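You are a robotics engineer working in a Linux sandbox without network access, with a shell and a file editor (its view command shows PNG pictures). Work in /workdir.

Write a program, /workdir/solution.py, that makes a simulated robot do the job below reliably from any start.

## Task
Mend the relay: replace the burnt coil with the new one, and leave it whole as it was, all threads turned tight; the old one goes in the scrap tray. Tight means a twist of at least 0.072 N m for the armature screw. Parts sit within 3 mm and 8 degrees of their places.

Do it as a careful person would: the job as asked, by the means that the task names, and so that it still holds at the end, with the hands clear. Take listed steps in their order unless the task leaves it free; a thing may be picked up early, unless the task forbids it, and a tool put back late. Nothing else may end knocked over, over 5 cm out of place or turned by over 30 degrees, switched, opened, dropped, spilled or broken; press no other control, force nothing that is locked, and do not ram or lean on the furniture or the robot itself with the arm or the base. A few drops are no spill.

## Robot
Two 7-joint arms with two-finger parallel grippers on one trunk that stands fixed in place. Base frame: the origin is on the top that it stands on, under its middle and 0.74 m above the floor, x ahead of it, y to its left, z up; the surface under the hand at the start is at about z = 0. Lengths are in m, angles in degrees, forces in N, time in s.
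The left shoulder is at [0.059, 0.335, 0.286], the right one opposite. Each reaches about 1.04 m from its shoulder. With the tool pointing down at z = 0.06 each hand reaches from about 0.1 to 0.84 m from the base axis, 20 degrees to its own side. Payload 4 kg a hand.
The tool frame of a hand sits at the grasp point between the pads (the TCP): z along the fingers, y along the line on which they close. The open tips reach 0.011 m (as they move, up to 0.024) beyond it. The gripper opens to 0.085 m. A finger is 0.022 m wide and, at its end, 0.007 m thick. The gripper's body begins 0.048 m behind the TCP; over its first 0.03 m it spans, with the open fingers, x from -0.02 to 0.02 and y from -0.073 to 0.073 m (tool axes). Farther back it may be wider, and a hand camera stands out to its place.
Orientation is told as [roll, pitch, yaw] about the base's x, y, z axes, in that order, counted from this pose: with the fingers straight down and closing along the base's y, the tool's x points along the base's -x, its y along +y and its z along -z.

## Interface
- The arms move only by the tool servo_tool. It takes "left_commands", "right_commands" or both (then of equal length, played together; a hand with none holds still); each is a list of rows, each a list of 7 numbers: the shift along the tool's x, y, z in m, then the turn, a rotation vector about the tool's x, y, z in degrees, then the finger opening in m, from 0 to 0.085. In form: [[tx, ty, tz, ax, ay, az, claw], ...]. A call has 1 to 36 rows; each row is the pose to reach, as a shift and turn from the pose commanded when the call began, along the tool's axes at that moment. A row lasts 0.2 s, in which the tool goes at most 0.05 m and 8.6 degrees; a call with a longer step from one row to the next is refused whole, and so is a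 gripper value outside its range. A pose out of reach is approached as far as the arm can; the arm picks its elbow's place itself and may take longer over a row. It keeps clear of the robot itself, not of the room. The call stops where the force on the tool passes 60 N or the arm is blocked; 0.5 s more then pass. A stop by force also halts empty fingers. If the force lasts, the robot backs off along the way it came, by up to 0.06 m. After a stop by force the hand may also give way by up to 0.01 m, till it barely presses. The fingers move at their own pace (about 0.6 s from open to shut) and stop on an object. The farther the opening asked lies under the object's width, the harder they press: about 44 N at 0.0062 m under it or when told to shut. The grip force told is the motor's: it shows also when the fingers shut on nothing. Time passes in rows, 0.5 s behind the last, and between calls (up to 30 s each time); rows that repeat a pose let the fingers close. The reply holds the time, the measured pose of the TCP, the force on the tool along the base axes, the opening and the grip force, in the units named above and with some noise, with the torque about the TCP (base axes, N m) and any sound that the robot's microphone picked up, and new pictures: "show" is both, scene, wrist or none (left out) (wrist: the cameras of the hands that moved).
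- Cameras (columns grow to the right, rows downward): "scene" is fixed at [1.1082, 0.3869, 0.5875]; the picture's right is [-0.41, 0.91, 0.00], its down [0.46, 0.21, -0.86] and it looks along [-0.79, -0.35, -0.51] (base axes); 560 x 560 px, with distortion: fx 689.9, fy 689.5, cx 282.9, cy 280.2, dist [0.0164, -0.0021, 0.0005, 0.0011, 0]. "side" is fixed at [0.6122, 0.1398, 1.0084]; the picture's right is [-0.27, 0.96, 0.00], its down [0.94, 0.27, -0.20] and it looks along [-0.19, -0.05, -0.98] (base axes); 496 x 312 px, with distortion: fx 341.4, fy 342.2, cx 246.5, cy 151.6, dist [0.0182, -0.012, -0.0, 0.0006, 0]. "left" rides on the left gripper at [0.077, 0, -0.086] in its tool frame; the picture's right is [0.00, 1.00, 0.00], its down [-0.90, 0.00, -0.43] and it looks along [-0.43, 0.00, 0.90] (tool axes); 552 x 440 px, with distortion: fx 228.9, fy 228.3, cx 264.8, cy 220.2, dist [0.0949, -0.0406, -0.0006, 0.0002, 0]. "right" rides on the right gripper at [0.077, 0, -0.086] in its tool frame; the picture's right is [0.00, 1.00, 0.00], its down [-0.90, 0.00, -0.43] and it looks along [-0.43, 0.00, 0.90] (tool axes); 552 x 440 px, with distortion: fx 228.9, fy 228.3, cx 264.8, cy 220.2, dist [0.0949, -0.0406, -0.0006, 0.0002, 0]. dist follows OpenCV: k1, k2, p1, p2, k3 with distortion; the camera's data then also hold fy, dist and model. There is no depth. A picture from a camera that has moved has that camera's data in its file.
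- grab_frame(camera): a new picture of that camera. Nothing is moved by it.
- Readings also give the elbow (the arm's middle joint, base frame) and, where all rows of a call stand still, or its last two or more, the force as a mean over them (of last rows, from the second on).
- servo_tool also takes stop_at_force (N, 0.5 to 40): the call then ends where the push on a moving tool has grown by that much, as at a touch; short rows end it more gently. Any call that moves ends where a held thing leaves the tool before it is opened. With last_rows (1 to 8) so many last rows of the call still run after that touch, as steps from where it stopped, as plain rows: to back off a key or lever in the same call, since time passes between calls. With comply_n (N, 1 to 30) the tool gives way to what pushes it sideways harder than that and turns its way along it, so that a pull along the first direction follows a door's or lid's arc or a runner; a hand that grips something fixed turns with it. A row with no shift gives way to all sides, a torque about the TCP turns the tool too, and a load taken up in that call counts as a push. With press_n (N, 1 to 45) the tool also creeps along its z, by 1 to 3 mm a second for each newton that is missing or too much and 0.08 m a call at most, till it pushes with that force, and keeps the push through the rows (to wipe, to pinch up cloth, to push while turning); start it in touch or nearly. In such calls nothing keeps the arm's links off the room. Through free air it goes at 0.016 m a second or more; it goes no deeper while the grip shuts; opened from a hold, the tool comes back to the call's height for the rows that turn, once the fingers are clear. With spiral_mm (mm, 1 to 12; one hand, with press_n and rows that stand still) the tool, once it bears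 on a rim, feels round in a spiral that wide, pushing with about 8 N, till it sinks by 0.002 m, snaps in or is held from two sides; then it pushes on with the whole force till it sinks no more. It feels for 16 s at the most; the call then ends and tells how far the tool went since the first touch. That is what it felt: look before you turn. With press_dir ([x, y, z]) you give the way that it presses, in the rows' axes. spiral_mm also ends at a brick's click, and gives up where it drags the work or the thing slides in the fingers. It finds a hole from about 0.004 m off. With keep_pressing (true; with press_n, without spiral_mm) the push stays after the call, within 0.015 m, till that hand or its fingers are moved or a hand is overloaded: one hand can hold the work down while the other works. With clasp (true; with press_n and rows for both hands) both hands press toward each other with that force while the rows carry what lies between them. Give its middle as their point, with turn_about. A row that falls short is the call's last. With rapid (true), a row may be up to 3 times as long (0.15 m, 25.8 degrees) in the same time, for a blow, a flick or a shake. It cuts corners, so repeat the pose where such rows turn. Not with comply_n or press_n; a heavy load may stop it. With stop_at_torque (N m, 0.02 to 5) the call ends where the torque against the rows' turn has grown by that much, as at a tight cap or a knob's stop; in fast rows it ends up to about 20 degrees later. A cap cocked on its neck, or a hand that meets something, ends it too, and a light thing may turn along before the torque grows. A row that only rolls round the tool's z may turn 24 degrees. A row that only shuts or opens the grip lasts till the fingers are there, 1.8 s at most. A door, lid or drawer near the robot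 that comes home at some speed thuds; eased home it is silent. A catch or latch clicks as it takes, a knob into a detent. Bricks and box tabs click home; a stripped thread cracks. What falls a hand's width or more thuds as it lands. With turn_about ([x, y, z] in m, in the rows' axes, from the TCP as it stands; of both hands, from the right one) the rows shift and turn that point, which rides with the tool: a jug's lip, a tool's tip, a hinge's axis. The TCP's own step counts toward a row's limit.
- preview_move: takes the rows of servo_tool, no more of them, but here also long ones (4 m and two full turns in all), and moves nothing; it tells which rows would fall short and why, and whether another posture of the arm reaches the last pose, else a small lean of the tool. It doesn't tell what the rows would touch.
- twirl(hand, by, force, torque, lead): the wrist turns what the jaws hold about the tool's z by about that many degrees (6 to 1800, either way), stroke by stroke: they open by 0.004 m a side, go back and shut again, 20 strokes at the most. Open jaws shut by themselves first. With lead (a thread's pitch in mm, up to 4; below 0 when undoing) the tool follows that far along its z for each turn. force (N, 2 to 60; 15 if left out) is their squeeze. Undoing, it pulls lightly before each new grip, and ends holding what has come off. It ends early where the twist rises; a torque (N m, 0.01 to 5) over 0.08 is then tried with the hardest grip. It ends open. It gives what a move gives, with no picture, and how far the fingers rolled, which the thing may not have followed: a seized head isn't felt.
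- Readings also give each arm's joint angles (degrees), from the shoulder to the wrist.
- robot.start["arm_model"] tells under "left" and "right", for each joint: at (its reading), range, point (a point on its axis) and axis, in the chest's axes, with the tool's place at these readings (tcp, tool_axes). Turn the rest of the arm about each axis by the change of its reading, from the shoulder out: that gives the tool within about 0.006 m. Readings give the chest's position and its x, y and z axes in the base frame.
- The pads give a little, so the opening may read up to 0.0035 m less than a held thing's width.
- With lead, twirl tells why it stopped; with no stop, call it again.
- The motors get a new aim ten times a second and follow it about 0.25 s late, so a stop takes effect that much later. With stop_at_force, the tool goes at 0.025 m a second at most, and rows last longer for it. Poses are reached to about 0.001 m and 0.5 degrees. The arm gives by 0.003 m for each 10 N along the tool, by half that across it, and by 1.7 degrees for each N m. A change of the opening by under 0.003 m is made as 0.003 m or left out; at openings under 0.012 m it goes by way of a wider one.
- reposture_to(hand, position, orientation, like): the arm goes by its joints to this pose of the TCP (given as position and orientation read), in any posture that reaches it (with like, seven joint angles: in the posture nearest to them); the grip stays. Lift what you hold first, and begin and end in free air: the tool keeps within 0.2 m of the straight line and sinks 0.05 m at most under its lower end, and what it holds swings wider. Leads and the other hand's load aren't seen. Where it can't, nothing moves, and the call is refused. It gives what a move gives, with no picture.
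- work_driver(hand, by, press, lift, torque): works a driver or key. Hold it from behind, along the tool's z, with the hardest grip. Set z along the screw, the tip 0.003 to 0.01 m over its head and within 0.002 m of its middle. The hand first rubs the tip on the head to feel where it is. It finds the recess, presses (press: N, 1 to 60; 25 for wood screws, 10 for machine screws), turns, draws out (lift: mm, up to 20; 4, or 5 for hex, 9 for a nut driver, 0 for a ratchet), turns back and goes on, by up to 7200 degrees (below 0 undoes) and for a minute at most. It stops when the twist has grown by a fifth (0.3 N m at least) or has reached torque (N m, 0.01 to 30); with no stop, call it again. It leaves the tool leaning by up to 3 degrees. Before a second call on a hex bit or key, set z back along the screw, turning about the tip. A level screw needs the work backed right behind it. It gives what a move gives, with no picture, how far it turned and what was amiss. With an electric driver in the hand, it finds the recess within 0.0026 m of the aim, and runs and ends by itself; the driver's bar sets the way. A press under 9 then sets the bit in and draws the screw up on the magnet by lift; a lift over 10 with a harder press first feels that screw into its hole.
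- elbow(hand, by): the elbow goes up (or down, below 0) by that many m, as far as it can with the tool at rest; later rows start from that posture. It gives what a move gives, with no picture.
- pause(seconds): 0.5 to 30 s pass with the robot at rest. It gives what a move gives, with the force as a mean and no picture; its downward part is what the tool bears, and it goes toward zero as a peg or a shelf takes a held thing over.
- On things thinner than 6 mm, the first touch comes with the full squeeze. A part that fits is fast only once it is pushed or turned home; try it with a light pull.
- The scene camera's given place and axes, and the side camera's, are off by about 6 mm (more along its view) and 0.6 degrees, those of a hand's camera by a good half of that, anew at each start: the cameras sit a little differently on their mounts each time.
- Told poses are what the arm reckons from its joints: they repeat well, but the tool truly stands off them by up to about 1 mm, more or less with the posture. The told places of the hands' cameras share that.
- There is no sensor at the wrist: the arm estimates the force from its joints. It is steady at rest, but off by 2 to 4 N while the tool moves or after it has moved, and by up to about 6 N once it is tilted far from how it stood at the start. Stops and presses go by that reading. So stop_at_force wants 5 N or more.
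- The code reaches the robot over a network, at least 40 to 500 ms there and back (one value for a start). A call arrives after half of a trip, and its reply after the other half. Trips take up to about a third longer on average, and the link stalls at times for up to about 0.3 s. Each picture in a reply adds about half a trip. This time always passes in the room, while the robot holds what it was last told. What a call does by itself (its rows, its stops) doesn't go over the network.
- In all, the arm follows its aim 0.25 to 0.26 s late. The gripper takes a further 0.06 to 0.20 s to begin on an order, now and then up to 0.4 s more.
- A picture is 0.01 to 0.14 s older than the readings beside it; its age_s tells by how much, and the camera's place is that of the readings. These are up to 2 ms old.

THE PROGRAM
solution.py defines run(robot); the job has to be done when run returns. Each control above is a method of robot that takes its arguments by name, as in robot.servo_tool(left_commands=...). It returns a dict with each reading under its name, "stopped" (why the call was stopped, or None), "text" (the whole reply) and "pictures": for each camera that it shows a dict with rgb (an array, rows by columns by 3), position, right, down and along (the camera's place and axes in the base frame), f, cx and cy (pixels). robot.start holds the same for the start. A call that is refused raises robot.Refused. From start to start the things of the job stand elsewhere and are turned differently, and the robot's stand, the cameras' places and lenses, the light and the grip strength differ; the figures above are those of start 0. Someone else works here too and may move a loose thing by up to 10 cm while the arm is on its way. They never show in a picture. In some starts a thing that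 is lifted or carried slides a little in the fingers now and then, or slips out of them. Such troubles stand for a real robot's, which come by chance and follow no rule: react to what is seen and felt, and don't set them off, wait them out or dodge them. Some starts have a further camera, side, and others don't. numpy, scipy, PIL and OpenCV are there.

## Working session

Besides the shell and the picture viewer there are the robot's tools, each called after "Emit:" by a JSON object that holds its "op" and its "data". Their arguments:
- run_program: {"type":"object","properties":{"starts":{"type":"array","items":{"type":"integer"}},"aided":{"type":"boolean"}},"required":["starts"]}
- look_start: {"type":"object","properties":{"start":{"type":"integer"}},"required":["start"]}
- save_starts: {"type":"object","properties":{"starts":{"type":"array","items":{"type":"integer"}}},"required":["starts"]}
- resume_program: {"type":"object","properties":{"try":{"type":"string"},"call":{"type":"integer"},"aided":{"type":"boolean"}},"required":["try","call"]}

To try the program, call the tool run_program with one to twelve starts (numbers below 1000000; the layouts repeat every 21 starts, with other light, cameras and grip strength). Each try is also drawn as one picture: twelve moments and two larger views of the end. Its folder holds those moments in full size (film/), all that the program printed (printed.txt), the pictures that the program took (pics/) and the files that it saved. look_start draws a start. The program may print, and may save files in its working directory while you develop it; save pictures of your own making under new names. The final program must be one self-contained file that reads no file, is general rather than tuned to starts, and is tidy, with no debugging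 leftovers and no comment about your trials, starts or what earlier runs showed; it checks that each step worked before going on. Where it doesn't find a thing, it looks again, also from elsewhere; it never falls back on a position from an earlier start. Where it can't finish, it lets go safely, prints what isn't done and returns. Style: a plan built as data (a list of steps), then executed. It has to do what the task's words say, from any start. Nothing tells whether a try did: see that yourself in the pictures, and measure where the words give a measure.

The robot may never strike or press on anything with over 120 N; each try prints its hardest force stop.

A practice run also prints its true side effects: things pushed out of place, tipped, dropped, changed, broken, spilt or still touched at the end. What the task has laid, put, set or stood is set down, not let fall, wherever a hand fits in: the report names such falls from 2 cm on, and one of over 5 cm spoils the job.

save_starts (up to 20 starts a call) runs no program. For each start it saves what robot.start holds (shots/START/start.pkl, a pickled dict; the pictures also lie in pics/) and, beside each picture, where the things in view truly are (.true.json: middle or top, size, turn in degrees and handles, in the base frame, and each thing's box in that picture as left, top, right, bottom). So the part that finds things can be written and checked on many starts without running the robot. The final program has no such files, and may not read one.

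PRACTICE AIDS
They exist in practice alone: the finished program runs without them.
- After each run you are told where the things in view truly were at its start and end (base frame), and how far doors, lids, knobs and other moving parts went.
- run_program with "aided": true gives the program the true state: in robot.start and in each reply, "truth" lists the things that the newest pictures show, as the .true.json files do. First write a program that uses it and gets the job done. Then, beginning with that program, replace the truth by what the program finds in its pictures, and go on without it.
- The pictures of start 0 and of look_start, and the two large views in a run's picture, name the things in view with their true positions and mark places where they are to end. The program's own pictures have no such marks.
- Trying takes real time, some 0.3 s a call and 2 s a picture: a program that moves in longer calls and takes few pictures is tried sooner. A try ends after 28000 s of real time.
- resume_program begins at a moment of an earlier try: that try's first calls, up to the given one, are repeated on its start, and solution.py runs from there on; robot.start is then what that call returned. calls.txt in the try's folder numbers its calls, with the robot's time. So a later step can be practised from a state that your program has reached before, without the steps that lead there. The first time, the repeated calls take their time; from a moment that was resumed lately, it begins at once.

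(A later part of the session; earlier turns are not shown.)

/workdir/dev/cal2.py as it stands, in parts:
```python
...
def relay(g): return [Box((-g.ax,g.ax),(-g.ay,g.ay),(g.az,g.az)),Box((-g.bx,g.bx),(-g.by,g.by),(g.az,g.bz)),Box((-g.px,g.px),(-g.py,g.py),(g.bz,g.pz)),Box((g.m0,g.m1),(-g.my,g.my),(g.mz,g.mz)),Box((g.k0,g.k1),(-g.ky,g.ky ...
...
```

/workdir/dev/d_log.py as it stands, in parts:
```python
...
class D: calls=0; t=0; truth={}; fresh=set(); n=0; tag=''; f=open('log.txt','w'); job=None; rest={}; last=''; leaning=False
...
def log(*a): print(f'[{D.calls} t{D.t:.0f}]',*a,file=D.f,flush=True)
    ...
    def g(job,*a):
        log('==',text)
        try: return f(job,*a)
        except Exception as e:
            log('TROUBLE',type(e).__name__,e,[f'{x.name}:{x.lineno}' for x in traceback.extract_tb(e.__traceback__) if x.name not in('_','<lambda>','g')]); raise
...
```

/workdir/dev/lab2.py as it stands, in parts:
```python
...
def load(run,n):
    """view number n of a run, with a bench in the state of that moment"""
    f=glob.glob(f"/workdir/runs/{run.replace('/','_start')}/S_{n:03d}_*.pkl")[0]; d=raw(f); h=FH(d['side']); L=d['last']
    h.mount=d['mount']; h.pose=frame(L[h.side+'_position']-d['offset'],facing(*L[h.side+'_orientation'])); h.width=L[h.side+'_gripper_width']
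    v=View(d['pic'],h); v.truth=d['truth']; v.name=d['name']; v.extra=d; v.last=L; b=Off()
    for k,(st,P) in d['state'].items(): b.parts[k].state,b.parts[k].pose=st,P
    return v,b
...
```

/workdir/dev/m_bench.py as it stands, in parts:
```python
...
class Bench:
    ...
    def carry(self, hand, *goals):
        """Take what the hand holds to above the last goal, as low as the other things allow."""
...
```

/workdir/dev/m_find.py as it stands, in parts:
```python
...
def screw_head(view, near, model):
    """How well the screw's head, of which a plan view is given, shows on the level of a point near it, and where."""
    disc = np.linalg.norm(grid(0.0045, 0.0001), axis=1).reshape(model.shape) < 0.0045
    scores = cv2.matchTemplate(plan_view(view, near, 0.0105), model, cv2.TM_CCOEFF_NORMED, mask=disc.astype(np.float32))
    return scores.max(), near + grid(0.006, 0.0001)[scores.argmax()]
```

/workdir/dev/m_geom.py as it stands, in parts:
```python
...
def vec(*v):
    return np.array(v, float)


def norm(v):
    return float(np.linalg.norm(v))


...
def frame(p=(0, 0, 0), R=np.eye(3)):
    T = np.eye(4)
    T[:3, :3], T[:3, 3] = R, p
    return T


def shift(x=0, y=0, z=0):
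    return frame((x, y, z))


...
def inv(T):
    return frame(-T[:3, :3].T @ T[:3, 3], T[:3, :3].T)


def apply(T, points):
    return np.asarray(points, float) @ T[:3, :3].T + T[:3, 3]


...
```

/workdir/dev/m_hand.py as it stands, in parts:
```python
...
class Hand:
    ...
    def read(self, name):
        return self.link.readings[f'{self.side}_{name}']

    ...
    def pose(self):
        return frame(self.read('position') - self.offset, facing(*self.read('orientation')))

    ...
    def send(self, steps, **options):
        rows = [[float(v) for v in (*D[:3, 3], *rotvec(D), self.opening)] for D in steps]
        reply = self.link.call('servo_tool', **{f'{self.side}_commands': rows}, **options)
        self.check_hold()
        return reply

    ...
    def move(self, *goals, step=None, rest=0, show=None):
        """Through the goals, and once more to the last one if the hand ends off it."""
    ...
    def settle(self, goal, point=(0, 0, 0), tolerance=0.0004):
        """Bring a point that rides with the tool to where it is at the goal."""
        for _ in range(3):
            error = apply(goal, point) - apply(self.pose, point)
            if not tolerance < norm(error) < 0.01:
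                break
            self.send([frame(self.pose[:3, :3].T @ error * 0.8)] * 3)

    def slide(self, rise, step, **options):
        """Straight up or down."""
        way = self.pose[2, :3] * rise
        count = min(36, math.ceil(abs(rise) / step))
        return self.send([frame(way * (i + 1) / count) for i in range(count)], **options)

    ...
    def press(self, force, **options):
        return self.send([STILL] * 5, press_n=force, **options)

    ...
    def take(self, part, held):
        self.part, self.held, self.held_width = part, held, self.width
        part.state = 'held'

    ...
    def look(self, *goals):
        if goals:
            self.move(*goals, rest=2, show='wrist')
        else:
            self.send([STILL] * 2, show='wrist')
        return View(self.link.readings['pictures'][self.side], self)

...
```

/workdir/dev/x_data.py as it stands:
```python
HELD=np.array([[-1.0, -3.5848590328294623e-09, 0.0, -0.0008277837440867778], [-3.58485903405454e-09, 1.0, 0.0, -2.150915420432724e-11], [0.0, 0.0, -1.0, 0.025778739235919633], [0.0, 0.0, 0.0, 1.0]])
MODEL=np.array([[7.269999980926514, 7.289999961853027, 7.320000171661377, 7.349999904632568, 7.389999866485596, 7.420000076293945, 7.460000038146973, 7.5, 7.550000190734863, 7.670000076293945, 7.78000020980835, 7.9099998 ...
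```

```bash
cd /workdir && cat > dev/x_screw.py <<'E'
def go(j):
    L,A=j.left,j.armature; L.opening,L.room=0,.045
    L.take(A,HELD); hole=apply(j.relay.pose,(-.025,0,0))
    def head():
        v=L.look(); t=D.truth['armature screw']; near=apply(A.pose,(-.033,0,.0058)); near[2]=max(near[2],t['foot_top_z'][1]-.001)
        s,p=screw_head(v,near,MODEL); return s,p,t
    def line(tag):
        s,p,t=head(); o=(p-hole)*1e3; h=(L.pose-g)[:3,3]*1e3
        log('SC',tag,f"hand {h[0]:.1f} {h[1]:.1f} {h[2]:.1f} | {s:.2f} screw {o[0]:.1f} {o[1]:.1f} foot {t['foot_top_z'][0]*1e3:.0f} tilt {t['tilt']} yaw {t['yaw']:.0f} Fz {L.read('wrist_force')[2]}"); return o,t
    seat=j.seat(A); g=seat@inv(L.held); j.carry(L,g)
    for dx,dy in TRIALS:
        over=shift(z=.0075)@g; L.move(shift(z=.02)@g,over,step=.004,rest=1)
        for _ in range(3):
            s,p,t=head(); e=(hole+(dx/1e3,dy/1e3,0)-p)*(1,1,0)
            if norm(e)<.0003: break
            L.settle(frame(e)@L.pose,tolerance=.00015)
        line(f'aim {dx} {dy}')
        for _ in range(9):
            L.slide(-.0005,.0005); o,t=line('   ')
            if norm(o[:2])>3 or L.pose[2,3]<g[2,3]+.0035: break
        if norm(o[:2])>3:
            for F in (8,14,20):
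                L.press(F); o,t=line(f'  press {F}')
                if L.pose[2,3]<g[2,3]+.0015: break
        if t['tilt']>20:
            for _ in range(5): L.slide(.003,.001); o,t=line('  up')
            if t['tilt']>20: return
        L.slide(.016,.002)
TRIALS=[(.8,-.6),(-.6,-.6),(0,0),(0,0)]
E
cat dev/x_data.py dev/x_screw.py > dev/x_tmp.py; ./mkx 025/21 v55 x_tmp.py
```

```text
1778 solution.py
```

Emit:
{"op": "resume_program", "data": {"try": "025_start21", "call": 304, "aided": true}}

```text
start 21: the program ran to its end; ended at 909 s after 115 calls; force stops 0; side effects: relay armature is still touched; picture: runs/029_start21/film.png
truly, at the start (base frame, m): coil middle [0.709, 0.009, 0.029], turned -149.0 degrees; relay armature middle [0.452, 0.07, 0.084], turned 180.0 degrees; armature screw middle [0.425, 0.07, 0.077], turned 180.0 degrees; relay cover middle [0.45, 0.07, 0.06], turned 180.0 degrees; burnt coil middle [0.456, 0.07, 0.053], turned 180.0 degrees; scrap tray top [0.221, -0.025, 0.004], turned 161.0 degrees; leaflet middle [0.414, -0.254, 0.133], turned -177.0 degrees; scrap tray middle [0.221, -0.025, 0.015], turned 161.0 degrees; cross screwdriver middle [0.232, 0.132, 0.015], turned 0.0 degrees
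truly, at the end (base frame, m): coil middle [0.456, 0.07, 0.053], turned -179.0 degrees; relay armature middle [0.452, 0.07, 0.102], turned 180.0 degrees; armature screw middle [0.426, 0.069, 0.095], turned -115.0 degrees; relay cover middle [0.62, 0.27, 0.036], turned 180.0 degrees; burnt coil middle [0.235, -0.03, 0.025], turned 161.0 degrees; scrap tray top [0.221, -0.025, 0.004], turned 161.0 degrees; cross screwdriver middle [0.233, 0.132, 0.015], turned 0.0 degrees; scrap tray middle [0.221, -0.025, 0.015], turned 161.0 degrees; kitting board middle [0.726, 0.061, 0.008], turned 160.0 degrees; leaflet middle [0.414, -0.254, 0.133], turned -177.0 degrees
calls 115 time 908.7
```

```bash
cd /workdir && grep "SC " $(ls -d runs/0* | tail -1)/log.txt | sed 's/^[^]]*] SC//; s/  */ /g'
```

```text
 aim 0.8 -0.6 hand 2.3 -1.3 9.8 | 0.82 screw 0.6 0.2 foot 81 tilt 0 yaw -108 Fz -0.6
 hand 2.4 -1.2 8.4 | 0.82 screw 0.6 0.2 foot 80 tilt 0 yaw -108 Fz -0.6
 hand 2.4 -1.2 8.4 | 0.82 screw 0.6 0.2 foot 80 tilt 0 yaw -108 Fz -0.6
 hand 2.4 -1.2 8.4 | 0.82 screw 0.6 0.2 foot 80 tilt 0 yaw -108 Fz -0.7
 hand 2.5 -1.5 7.3 | 0.83 screw 0.6 -0.1 foot 79 tilt 0 yaw -108 Fz -0.5
 hand 2.5 -1.5 7.2 | 0.83 screw 0.6 -0.1 foot 79 tilt 0 yaw -108 Fz -0.6
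 hand 2.5 -1.1 6.3 | 0.79 screw 0.6 0.2 foot 78 tilt 0 yaw -109 Fz -0.9
 hand 2.5 -1.1 6.2 | 0.80 screw 1.0 0.3 foot 77 tilt 0 yaw -109 Fz -0.9
 hand 2.3 -1.2 4.5 | 0.83 screw 0.3 0.1 foot 76 tilt 0 yaw -109 Fz -1.3
 hand 2.3 -1.3 4.5 | 0.82 screw 0.3 0.0 foot 76 tilt 0 yaw -109 Fz -1.4
 aim -0.6 -0.6 hand 1.1 -2.0 7.3 | 0.83 screw -0.6 -0.6 foot 78 tilt 0 yaw -108 Fz 0.0
 hand 1.1 -2.0 7.3 | 0.83 screw -0.6 -0.6 foot 78 tilt 0 yaw -108 Fz 0.1
 hand 1.6 -1.3 6.8 | 0.78 screw -0.3 -0.0 foot 77 tilt 0 yaw -123 Fz -0.4
 hand 1.4 -1.3 6.4 | 0.77 screw -0.1 -0.0 foot 77 tilt 0 yaw -123 Fz -0.4
 hand 1.3 -1.3 5.4 | 0.74 screw 0.0 -0.0 foot 76 tilt 0 yaw -123 Fz -0.2
 hand 1.3 -1.3 5.4 | 0.73 screw 0.0 -0.0 foot 76 tilt 0 yaw -123 Fz -0.1
 hand 1.3 -1.3 5.4 | 0.73 screw 0.0 -0.0 foot 76 tilt 0 yaw -123 Fz -0.3
 hand 1.4 -1.1 4.3 | 0.73 screw 0.2 -0.2 foot 76 tilt 0 yaw -123 Fz 2.2
 hand 1.4 -1.1 4.3 | 0.75 screw 0.3 -0.2 foot 76 tilt 0 yaw -123 Fz 2.2
 hand 1.3 -0.8 3.3 | 0.77 screw 0.3 -0.2 foot 76 tilt 0 yaw -123 Fz 0.7
 aim 0 0 hand 1.7 -1.4 7.7 | 0.71 screw 0.4 -0.3 foot 78 tilt 0 yaw -123 Fz 0.6
 hand 1.6 -1.4 7.7 | 0.71 screw 0.3 -0.3 foot 78 tilt 0 yaw -123 Fz 0.6
 hand 1.2 -1.3 6.7 | 0.71 screw -0.1 -0.2 foot 77 tilt 0 yaw -123 Fz 0.3
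 hand 1.2 -1.3 6.6 | 0.73 screw -0.1 -0.2 foot 77 tilt 0 yaw -123 Fz 0.4
 hand 1.2 -1.3 6.6 | 0.72 screw -0.1 -0.1 foot 77 tilt 0 yaw -123 Fz 0.3
 hand 1.3 -1.3 5.2 | 0.77 screw 0.1 -0.0 foot 76 tilt 0 yaw -123 Fz -0.5
 hand 1.3 -1.3 5.1 | 0.75 screw 0.1 -0.0 foot 76 tilt 0 yaw -123 Fz 0.1
 hand 1.3 -1.3 5.1 | 0.75 screw 0.1 -0.0 foot 76 tilt 0 yaw -123 Fz 0.0
 hand 1.5 -0.8 4.6 | 0.76 screw 0.3 0.1 foot 76 tilt 0 yaw -123 Fz 2.3
 hand 1.1 -0.8 3.9 | 0.75 screw 0.2 0.1 foot 76 tilt 0 yaw -123 Fz 1.2
 aim 0 0 hand -0.2 -0.1 7.1 | 0.83 screw -0.2 -0.1 foot 78 tilt 1 yaw -115 Fz -0.2
 hand -0.3 0.1 7.2 | 0.84 screw -0.3 0.1 foot 77 tilt 1 yaw -115 Fz -0.2
 hand -0.3 -0.1 5.9 | 0.84 screw -0.3 -0.1 foot 76 tilt 1 yaw -115 Fz 0.2
 hand -0.3 -0.1 5.8 | 0.85 screw -0.3 -0.1 foot 76 tilt 1 yaw -115 Fz 0.0
 hand -0.1 -0.2 5.0 | 0.84 screw 0.3 -0.4 foot 76 tilt 0 yaw -115 Fz 0.7
 hand -0.1 -0.2 5.0 | 0.84 screw 0.3 -0.4 foot 76 tilt 0 yaw -115 Fz 0.6
 hand 0.0 0.1 3.5 | 0.87 screw 0.3 -0.2 foot 76 tilt 0 yaw -115 Fz 0.3
 hand 0.0 0.1 3.5 | 0.85 screw 0.2 -0.2 foot 76 tilt 0 yaw -115 Fz 0.4
 hand 0.0 0.1 3.5 | 0.85 screw 0.2 -0.2 foot 76 tilt 0 yaw -115 Fz 0.5
 hand 0.1 0.1 2.5 | 0.83 screw 0.4 -0.2 foot 76 tilt 0 yaw -115 Fz 0.5
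```

```bash
cd /workdir && cat > dev/x_screw.py <<'E'
def go(j):
    L,A=j.left,j.armature; L.opening,L.room=0,.045
    L.take(A,HELD); hole=apply(j.relay.pose,(-.025,0,0))
    def head(standing=False):
        v=L.look(); t=D.truth['armature screw']; near=hole+(0,0,.0885) if standing else apply(A.pose,(-.033,0,.0058))
        s,p=screw_head(v,near,MODEL); return s,p,t
    def line(tag,standing=True):
        s,p,t=head(standing); o=(p-hole)*1e3; h=(L.pose-g)[:3,3]*1e3
        log('SC',tag,f"hand {h[0]:.1f} {h[1]:.1f} {h[2]:.1f} | {s:.2f} screw {o[0]:.1f} {o[1]:.1f} {((t['centre']-hole)*1e3).round()[:2]} foot {t['foot_top_z'][0]*1e3:.0f} tilt {t['tilt']} yaw {t['yaw']:.0f}"); return t
    def rel(ways): L.send([frame(L.pose[:3,:3].T@w) for w in ways])
    seat=j.seat(A); g=seat@inv(L.held); j.carry(L,g); Z=vec(0,0,1)
    for dx,dy in TRIALS:
        L.move(shift(z=.02)@g,shift(z=.0085)@g,step=.003,rest=1)
        for n in range(7):
            s,p,t=head(); e=(hole+(dx/1e3,dy/1e3,0)-p)*(1,1,0); e[2]=g[2,3]+.0085-L.pose[2,3]
            if norm(e[:2])<.00025 and abs(e[2])<.001: break
            rel([.8*e+Z*h*.001 for h in(3,6,6,5,4,3,2,1,0)])
        at=L.pose; L.slide(-.004,.001); d=(L.pose-at)[:2,3]*1e3; o=(p-hole)[:2]*1e3
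        t=line(f"n{n} at {o[0]+d[0]:.1f} {o[1]+d[1]:.1f} drift {norm(d):.1f} tilt {t['tilt']} yaw {t['yaw']:.0f} ->")
        if norm((t['centre']-hole)[:2])>.003 and t['tilt']<20:
            for F in (6,10,15,22):
                L.press(F); t=line(f'  press {F}')
                if L.pose[2,3]<g[2,3]+.0015: break
        if t['tilt']>20:
            for _ in range(4): L.slide(.003,.001); t=line('  up',False)
            if t['tilt']>20: return
        L.slide(.016,.002)
TRIALS=[(r*a,r*b) for r in(0,.5,1.,1.5) for a,b in((1,0),(-1,0),(0,1),(0,-1),(.7,-.7),(-.7,.7))]
E
cat dev/x_data.py dev/x_screw.py > dev/x_tmp.py; ./mkx 025/21 v55 x_tmp.py
```

```text
1778 solution.py
```

Emit:
{"op": "resume_program", "data": {"try": "025_start21", "call": 304, "aided": true}}

```text
start 21: the program ran to its end; ended at 1403 s after 382 calls; force stops 0; side effects: relay armature is still touched; picture: runs/030_start21/film.png
truly, at the start (base frame, m): coil middle [0.709, 0.009, 0.029], turned -149.0 degrees; relay armature middle [0.452, 0.07, 0.084], turned 180.0 degrees; armature screw middle [0.425, 0.07, 0.077], turned 180.0 degrees; relay cover middle [0.45, 0.07, 0.06], turned 180.0 degrees; burnt coil middle [0.456, 0.07, 0.053], turned 180.0 degrees; scrap tray top [0.221, -0.025, 0.004], turned 161.0 degrees; leaflet middle [0.414, -0.254, 0.133], turned -177.0 degrees; scrap tray middle [0.221, -0.025, 0.015], turned 161.0 degrees; cross screwdriver middle [0.232, 0.132, 0.015], turned 0.0 degrees
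truly, at the end (base frame, m): coil middle [0.456, 0.07, 0.053], turned -179.0 degrees; relay armature middle [0.451, 0.071, 0.093], turned -180.0 degrees; armature screw middle [0.428, 0.069, 0.089], turned -15.0 degrees; relay cover middle [0.62, 0.27, 0.036], turned 180.0 degrees; burnt coil middle [0.235, -0.03, 0.025], turned 161.0 degrees; scrap tray top [0.221, -0.025, 0.004], turned 161.0 degrees; cross screwdriver middle [0.233, 0.132, 0.015], turned 0.0 degrees; scrap tray middle [0.221, -0.025, 0.015], turned 161.0 degrees; kitting board middle [0.726, 0.061, 0.008], turned 160.0 degrees; leaflet middle [0.414, -0.254, 0.133], turned -177.0 degrees
calls 382 time 1403.1
```

```bash
cd /workdir && grep "SC " $(ls -d runs/0* | tail -1)/log.txt | sed 's/^[^]]*] SC//; s/  */ /g'
```

```text
 n6 at -0.3 -0.4 drift 0.2 tilt 0 yaw -108 -> hand 1.5 -1.4 4.7 | 0.85 screw 0.1 0.1 [-0. -0.] foot 76 tilt 0 yaw -108
 n6 at -0.5 -0.0 drift 0.3 tilt 0 yaw -109 -> hand 0.5 -1.7 5.0 | 0.88 screw 0.1 -0.3 [-0. -0.] foot 76 tilt 0 yaw -110
 n2 at 0.3 -0.2 drift 0.5 tilt 0 yaw -110 -> hand 0.5 -1.4 5.1 | 0.87 screw 0.1 -0.2 [-0. -0.] foot 76 tilt 0 yaw -108
 n2 at 0.4 0.2 drift 0.4 tilt 1 yaw -103 -> hand 0.8 -0.9 4.8 | 0.88 screw -0.1 0.0 [-0. -0.] foot 76 tilt 0 yaw -103
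 n3 at 0.4 -0.0 drift 0.5 tilt 1 yaw -103 -> hand 0.8 -0.8 4.5 | 0.86 screw 0.1 0.0 [-0. -0.] foot 76 tilt 0 yaw -103
 n3 at -0.2 -0.0 drift 0.2 tilt 1 yaw -79 -> hand 2.6 -0.9 4.3 | 0.66 screw 0.0 0.0 [-0. -0.] foot 76 tilt 0 yaw -88
 n3 at 0.3 0.2 drift 0.2 tilt 2 yaw -89 -> hand 2.8 -0.8 4.9 | 0.76 screw 0.3 0.1 [-0. -0.] foot 76 tilt 0 yaw -95
 n1 at -0.6 -0.1 drift 0.3 tilt 2 yaw -139 -> hand 1.5 -0.5 4.3 | 0.60 screw -0.2 -0.1 [-0. -0.] foot 76 tilt 0 yaw -139
 n6 at -1.1 -0.1 drift 0.5 tilt 2 yaw -162 -> hand 1.7 0.6 4.5 | 0.66 screw -0.4 0.1 [-0. -0.] foot 76 tilt 0 yaw -162
 n6 at -0.8 0.4 drift 1.3 tilt 1 yaw -77 -> hand 1.4 -0.9 4.2 | 0.58 screw -0.2 0.1 [-0. -0.] foot 76 tilt 0 yaw -65
 n3 at -0.3 -0.4 drift 0.6 tilt 1 yaw -54 -> hand 2.5 -1.4 5.9 | 0.73 screw 0.0 -0.2 [-0. -0.] foot 76 tilt 0 yaw -38
 n3 at -0.8 0.0 drift 0.4 tilt 1 yaw -32 -> hand 1.6 0.0 4.4 | 0.79 screw 0.0 -0.2 [-0. -0.] foot 76 tilt 0 yaw -32
 n6 at 1.8 -0.3 drift 0.4 tilt 1 yaw -15 -> hand -0.6 1.7 8.7 | 0.84 screw 4.9 0.3 [ 4. -0.] foot 77 tilt 1 yaw -15
 press 6 hand -0.8 1.5 8.8 | 0.85 screw 4.8 0.0 [ 4. -0.] foot 77 tilt 1 yaw -15
 press 10 hand -0.4 1.2 8.0 | 0.84 screw 5.0 -0.3 [ 4. -1.] foot 77 tilt 1 yaw -15
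 press 15 hand 0.4 1.1 3.6 | 0.76 screw 6.0 -0.4 [ 5. -1.] foot 76 tilt 7 yaw -15
 press 22 hand 0.8 0.3 3.5 | 0.63 screw -0.2 0.7 [ 5. -2.] foot 76 tilt 7 yaw -15
 n4 at -1.2 -0.2 drift 0.1 tilt 8 yaw -15 -> hand -1.0 -0.8 4.1 | 0.80 screw 5.0 -2.2 [ 3. -2.] foot 77 tilt 8 yaw -15
 press 6 hand -0.5 -1.0 3.7 | 0.79 screw 5.4 -2.4 [ 4. -3.] foot 76 tilt 8 yaw -15
 press 10 hand -0.1 -1.3 3.6 | 0.80 screw 5.7 -2.7 [ 4. -3.] foot 76 tilt 7 yaw -15
 press 15 hand 0.3 -1.8 3.4 | 0.80 screw 6.0 -3.2 [ 5. -4.] foot 76 tilt 7 yaw -15
 press 22 hand 1.2 -2.2 3.4 | 0.62 screw 0.3 -1.7 [ 6. -4.] foot 76 tilt 8 yaw -15
 n1 at 0.1 1.0 drift 0.1 tilt 8 yaw -15 -> hand 0.2 0.3 4.3 | 0.71 screw 6.0 -1.1 [ 4. -1.] foot 77 tilt 8 yaw -15
 press 6 hand 0.8 0.0 3.4 | 0.62 screw -0.1 0.5 [ 5. -2.] foot 76 tilt 8 yaw -15
 press 10 hand 1.1 -0.3 3.3 | 0.62 screw 0.1 0.1 [ 6. -2.] foot 76 tilt 8 yaw -15
 press 15 hand 1.8 -0.6 3.3 | 0.62 screw 0.8 -0.1 [ 6. -2.] foot 76 tilt 8 yaw -15
 press 22 hand 2.8 -0.9 3.3 | 0.60 screw 1.8 -0.5 [ 7. -3.] foot 76 tilt 8 yaw -15
 n2 at 0.2 -0.8 drift 0.2 tilt 8 yaw -15 -> hand 0.4 -1.4 4.2 | 0.63 screw 6.0 -2.8 [ 5. -3.] foot 77 tilt 8 yaw -15
 press 6 hand 0.7 -1.6 3.5 | 0.63 screw 6.0 -3.0 [ 5. -3.] foot 76 tilt 8 yaw -15
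 press 10 hand 1.0 -1.9 3.5 | 0.60 screw 0.2 -1.6 [ 5. -4.] foot 76 tilt 8 yaw -15
 press 15 hand 1.4 -2.3 3.4 | 0.58 screw 0.5 -1.9 [ 6. -4.] foot 76 tilt 8 yaw -15
 press 22 hand 1.9 -2.8 3.4 | 0.60 screw 1.0 -2.4 [ 7. -5.] foot 76 tilt 8 yaw -15
 n2 at 0.5 -0.6 drift 0.4 tilt 8 yaw -15 -> hand 0.7 -1.3 4.2 | 0.61 screw 0.1 -0.9 [ 5. -3.] foot 77 tilt 8 yaw -15
 press 6 hand 1.2 -1.5 3.6 | 0.59 screw 0.4 -1.1 [ 6. -3.] foot 76 tilt 8 yaw -15
 press 10 hand 1.4 -1.7 3.6 | 0.59 screw 0.6 -1.4 [ 6. -3.] foot 76 tilt 8 yaw -15
 press 15 hand 1.9 -2.3 3.2 | 0.60 screw 0.9 -1.9 [ 6. -4.] foot 76 tilt 8 yaw -15
 press 22 hand 2.7 -2.4 3.3 | 0.60 screw 1.8 -2.0 [ 7. -4.] foot 76 tilt 8 yaw -15
 n4 at -1.1 0.4 drift 0.4 tilt 8 yaw -15 -> hand -1.0 -0.2 4.8 | 0.75 screw 5.5 -1.5 [ 3. -2.] foot 77 tilt 8 yaw -15
 press 6 hand 0.0 -0.2 3.6 | 0.78 screw 5.9 -1.5 [ 4. -2.] foot 76 tilt 8 yaw -15
 press 10 hand 0.4 -0.2 3.5 | 0.73 screw 6.0 -1.6 [ 5. -2.] foot 76 tilt 8 yaw -15
 press 15 hand 0.6 -0.7 3.4 | 0.65 screw 6.0 -2.1 [ 5. -3.] foot 76 tilt 8 yaw -15
 press 22 hand 1.4 -0.9 3.3 | 0.62 screw 0.6 -0.6 [ 6. -3.] foot 76 tilt 8 yaw -15
 n4 at 1.3 0.0 drift 0.1 tilt 8 yaw -15 -> hand 1.4 -0.4 4.5 | 0.60 screw 1.0 0.0 [ 6. -2.] foot 77 tilt 8 yaw -15
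 press 6 hand 1.8 -0.7 3.5 | 0.60 screw 1.0 -0.4 [ 6. -3.] foot 76 tilt 8 yaw -15
 press 10 hand 2.0 -0.9 3.5 | 0.60 screw 1.2 -0.5 [ 6. -3.] foot 76 tilt 8 yaw -15
 press 15 hand 2.8 -1.7 3.3 | 0.61 screw 2.0 -1.3 [ 7. -3.] foot 76 tilt 8 yaw -15
 press 22 hand 3.5 -2.3 3.2 | 0.59 screw 2.7 -1.9 [ 8. -4.] foot 76 tilt 8 yaw -15
 n3 at -1.8 -0.1 drift 0.2 tilt 8 yaw -15 -> hand -1.6 -0.7 4.6 | 0.75 screw 4.8 -2.1 [ 3. -2.] foot 77 tilt 8 yaw -15
 press 6 hand -0.5 -1.4 3.5 | 0.75 screw 5.5 -2.8 [ 4. -3.] foot 76 tilt 8 yaw -15
 press 10 hand -0.1 -1.6 3.4 | 0.75 screw 5.8 -3.0 [ 4. -3.] foot 76 tilt 8 yaw -15
 press 15 hand 0.3 -1.8 3.2 | 0.73 screw 6.0 -3.3 [ 5. -4.] foot 76 tilt 8 yaw -15
 press 22 hand 0.9 -2.0 3.3 | 0.61 screw 0.1 -1.7 [ 5. -4.] foot 76 tilt 7 yaw -15
 n2 at -0.1 1.4 drift 0.1 tilt 8 yaw -15 -> hand 0.0 0.9 4.4 | 0.67 screw 6.0 -0.5 [ 4. -1.] foot 77 tilt 8 yaw -15
 press 6 hand 0.6 0.8 3.4 | 0.60 screw 6.0 -0.6 [ 5. -1.] foot 76 tilt 8 yaw -15
 press 10 hand 0.8 0.6 3.4 | 0.60 screw -0.1 0.9 [ 5. -1.] foot 76 tilt 8 yaw -15
 press 15 hand 1.7 0.1 3.2 | 0.61 screw 0.8 0.5 [ 6. -2.] foot 76 tilt 8 yaw -15
 press 22 hand 2.0 -0.4 3.1 | 0.60 screw 1.1 -0.1 [ 7. -2.] foot 76 tilt 8 yaw -15
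 n1 at 0.2 -1.8 drift 0.3 tilt 8 yaw -15 -> hand 0.2 -2.2 4.3 | 0.63 screw 6.0 -3.6 [ 5. -4.] foot 77 tilt 8 yaw -15
 press 6 hand 0.6 -2.6 3.5 | 0.62 screw -0.2 -2.3 [ 5. -4.] foot 76 tilt 8 yaw -15
 press 10 hand 0.9 -2.8 3.5 | 0.61 screw 0.2 -2.5 [ 5. -4.] foot 76 tilt 8 yaw -15
 press 15 hand 1.5 -2.7 3.2 | 0.61 screw 0.7 -2.3 [ 6. -5.] foot 76 tilt 8 yaw -15
 press 22 hand 1.9 -3.0 3.1 | 0.61 screw 1.0 -2.7 [ 6. -5.] foot 76 tilt 8 yaw -15
 n6 at 1.1 -1.1 drift 0.2 tilt 8 yaw -15 -> hand 1.1 -1.7 5.0 | 0.61 screw 0.9 -1.3 [ 5. -3.] foot 78 tilt 8 yaw -15
 press 6 hand 1.5 -1.9 3.4 | 0.62 screw 0.6 -1.6 [ 6. -4.] foot 76 tilt 8 yaw -15
 press 10 hand 1.7 -2.1 3.3 | 0.61 screw 0.8 -1.8 [ 6. -4.] foot 76 tilt 8 yaw -15
 press 15 hand 2.1 -2.5 3.4 | 0.61 screw 1.3 -2.1 [ 7. -4.] foot 76 tilt 8 yaw -15
 press 22 hand 2.8 -2.8 3.2 | 0.60 screw 1.9 -2.4 [ 7. -4.] foot 76 tilt 8 yaw -15
 n2 at -1.2 0.8 drift 0.3 tilt 8 yaw -15 -> hand -1.2 0.4 4.8 | 0.76 screw 5.3 -1.0 [ 3. -1.] foot 78 tilt 8 yaw -15
 press 6 hand -0.5 0.2 3.6 | 0.77 screw 5.5 -1.2 [ 4. -1.] foot 76 tilt 8 yaw -15
 press 10 hand -0.4 0.1 3.5 | 0.78 screw 5.5 -1.3 [ 4. -2.] foot 76 tilt 8 yaw -15
 press 15 hand -0.1 0.0 3.3 | 0.77 screw 5.7 -1.4 [ 4. -2.] foot 76 tilt 8 yaw -15
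 press 22 hand 0.6 -0.3 3.3 | 0.66 screw 6.0 -1.8 [ 5. -2.] foot 76 tilt 8 yaw -15
```

```bash
cd /workdir && grep -l crack runs/0*/log.txt runs/0*/printed.txt 2>/dev/null; for s in 025/34 025/32 024/2; do ./lg $s | grep -E "torque|stroke 1" | sed 's/STOPPED stopped in//; s/(left hand).*//; s/stroke 1 \[0. 0.\] 6//' | tail -14 | tr '\n' ';' | cut -c1-900; echo; done; sed -n '96,104p' runs/025_start38/calls.txt; ./py - <<'E'
from lab2 import *
v,b=load('025/38',34); L=v.last
for k in ('left','right'): print(k,L[k+'_position'],L[k+'_orientation'],L[k+'_joint angles'],L[k+'_elbow'])
v,b=load('025/38',32); L=v.last
for k in ('left','right'): print(k,L[k+'_position'],L[k+'_orientation'],L[k+'_joint angles'],L[k+'_elbow'])
E
./lg 025/38 40 63 | cut -c1-150 | grep -v STOPPED
```

```text
[437 t1122]  row 5 ;[440 t1130]  level 83.1 False d 24.0 top 0.085;[444 t1142]  level 82.7 False d 159.0 top 0.085;[447 t1148]  row 8 ;[450 t1156]  level 82.6 False d 35.0 top 0.085;[457 t1174]  level 82.1 False d 144.0 top 0.084;[461 t1187]  level 81.6 False d 174.0 top 0.084;[463 t1190]  row 3 ;[466 t1201]  level 82.0 False d 24.0 top 0.084;[471 t1208]  row 4 ;[474 t1216]  level 83.3 False d 1.0 top 0.084;[497 t1282]  row 11 ;[498 t1284]  row 10 ;[500 t1288]  level 80.9 True d 15.0 top 0.084;

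[376 t939]  level 85.5 False d 179.0 top 0.088;[383 t955]  level 85.2 False d 179.0 top 0.088;[390 t971]  level 84.5 False d 175.0 top 0.087;[397 t987]  level 84.2 False d 179.0 top 0.087;[404 t1004]  level 83.7 False d 181.0 top 0.086;[411 t1021]  level 83.4 False d 179.0 top 0.086;[418 t1039]  level 83.0 False d 182.0 top 0.086;[422 t1051]  level 82.5 False d 180.0 top 0.085;[426 t1064]  level 82.0 False d 179.0 top 0.085;[430 t1077]  level 81.9 False d 179.0 top 0.084;[437 t1095]  level 81.5 False d 180.0 top 0.084;[442 t1105]  row 16 ;[443 t1107]  row 8 ;[445 t1111]  level 81.1 True d 43.0 top 0.084;

[400 t1064]  level 85.0 False d 180.0 top 0.087;[407 t1082]  level 84.7 False d 180.0 top 0.087;[414 t1100]  level 84.3 False d 180.0 top 0.086;[421 t1118]  level 83.7 False d 180.0 top 0.086;[428 t1138]  level 83.2 False d 180.0 top 0.086;[434 t1155]  level 82.9 False d 180.0 top 0.085;[438 t1171]  level 82.5 False d 180.0 top 0.085;[443 t1189]  level 82.1 False d 180.0 top 0.084;[450 t1209]  level 81.7 False d 180.0 top 0.084;[455 t1218]  row 9 ;[458 t1229]  level 81.6 False d 34.0 top 0.084;[463 t1239]  row 14 ;[464 t1242]  row 8 ;[466 t1246]  level 81.6 True d 2.0 top 0.084;

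96 283.1 s servo_tool
97 286.7 s reposture_to
98 287.6 s servo_tool
99 288.6 s servo_tool
100 290.0 s servo_tool
101 292.4 s reposture_to
102 297.2 s servo_tool
103 298.0 s servo_tool
104 299.7 s servo_tool
left [0.3135, 0.1917, 0.1374] [0.0, -0.1, 117.3] [27.1, 13.3, -1.5, 128.9, 0.6, 38.0, 33.6] [0.149, 0.2912, 0.695]
right [0.4204, -0.2906, 0.4194] [-0.1, 0.1, 180.0] [6.4, 6.6, 0.5, 78.8, -0.2, 94.4, -5.9] [0.1091, -0.3301, 0.7041]
left [0.4802, 0.4002, 0.3] [0.0, 0.1, -179.8] [-8.5, 16.7, 1.6, 87.9, -0.5, 75.3, 9.9] [0.179, 0.3529, 0.6889]
right [0.0216, 0.1418, 0.0264] [0.0, 0.0, 159.8] [94.5, 43.5, 0.0, 100.8, -0.1, 35.6, -114.6] [0.043, -0.041, 0.591]
[40 t136] AT coil [0.48, 0.26, 0.021] yaw -44.0 tilt 0
[42 t138] match new coil parked 016_release 0.64 d [0.44 0.11 0.] err [0.44 0.18 0.11] yaw 0.9 tilt 0/0
[46 t147] match new coil parked 017_ready_coil 0.73 d [-0.72 -0.32 0.] err [-0.27 -0.14 0.11] yaw 0.4 tilt 0/0
[46 t147] tabs 017_ready_coil 1.021 true side 90
[47 t152] match new coil parked 018_ready_coil 0.72 d [0.95 -0.18 0.] err [0.68 -0.31 0.11] yaw -0.4 tilt 0/0
[47 t152] tabs 018_ready_coil 0.061 true side 0
[48 t153] == set_aside
[54 t167] close left True 0.0552 [-0.8, 0.8, 1.4] [0.0, -0.1, -179.8] q [36. 34. -1. 108. 1. 38. -38.]
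[55 t168] INHAND relay cover left [0.03 -0.1 15.2] belief [-0.21 0. 14.94] yaw -180.0 tilt 0 z 0.072
[55 t168] TEXT ['heard: pop']
[55 t168] spot cover [620. 270.08 0.21]
[60 t182] lower cover 8.5 [-0.03 0.22] q [6. 49. -0. 80. 0. 52. -6.] err [0.02 0.27 -0.04] yaw 0.1 tilt 0/0
[61 t183] AT relay cover [0.615, 0.27, 0.04] yaw -178.0 tilt 6
[63 t186] match cover parked 019_release 0.76 d [-12.8 0.87 0.] err [-7.8 0.95 -4.54] yaw 1.3 tilt 0/6
[63 t186] == measure_relay
```

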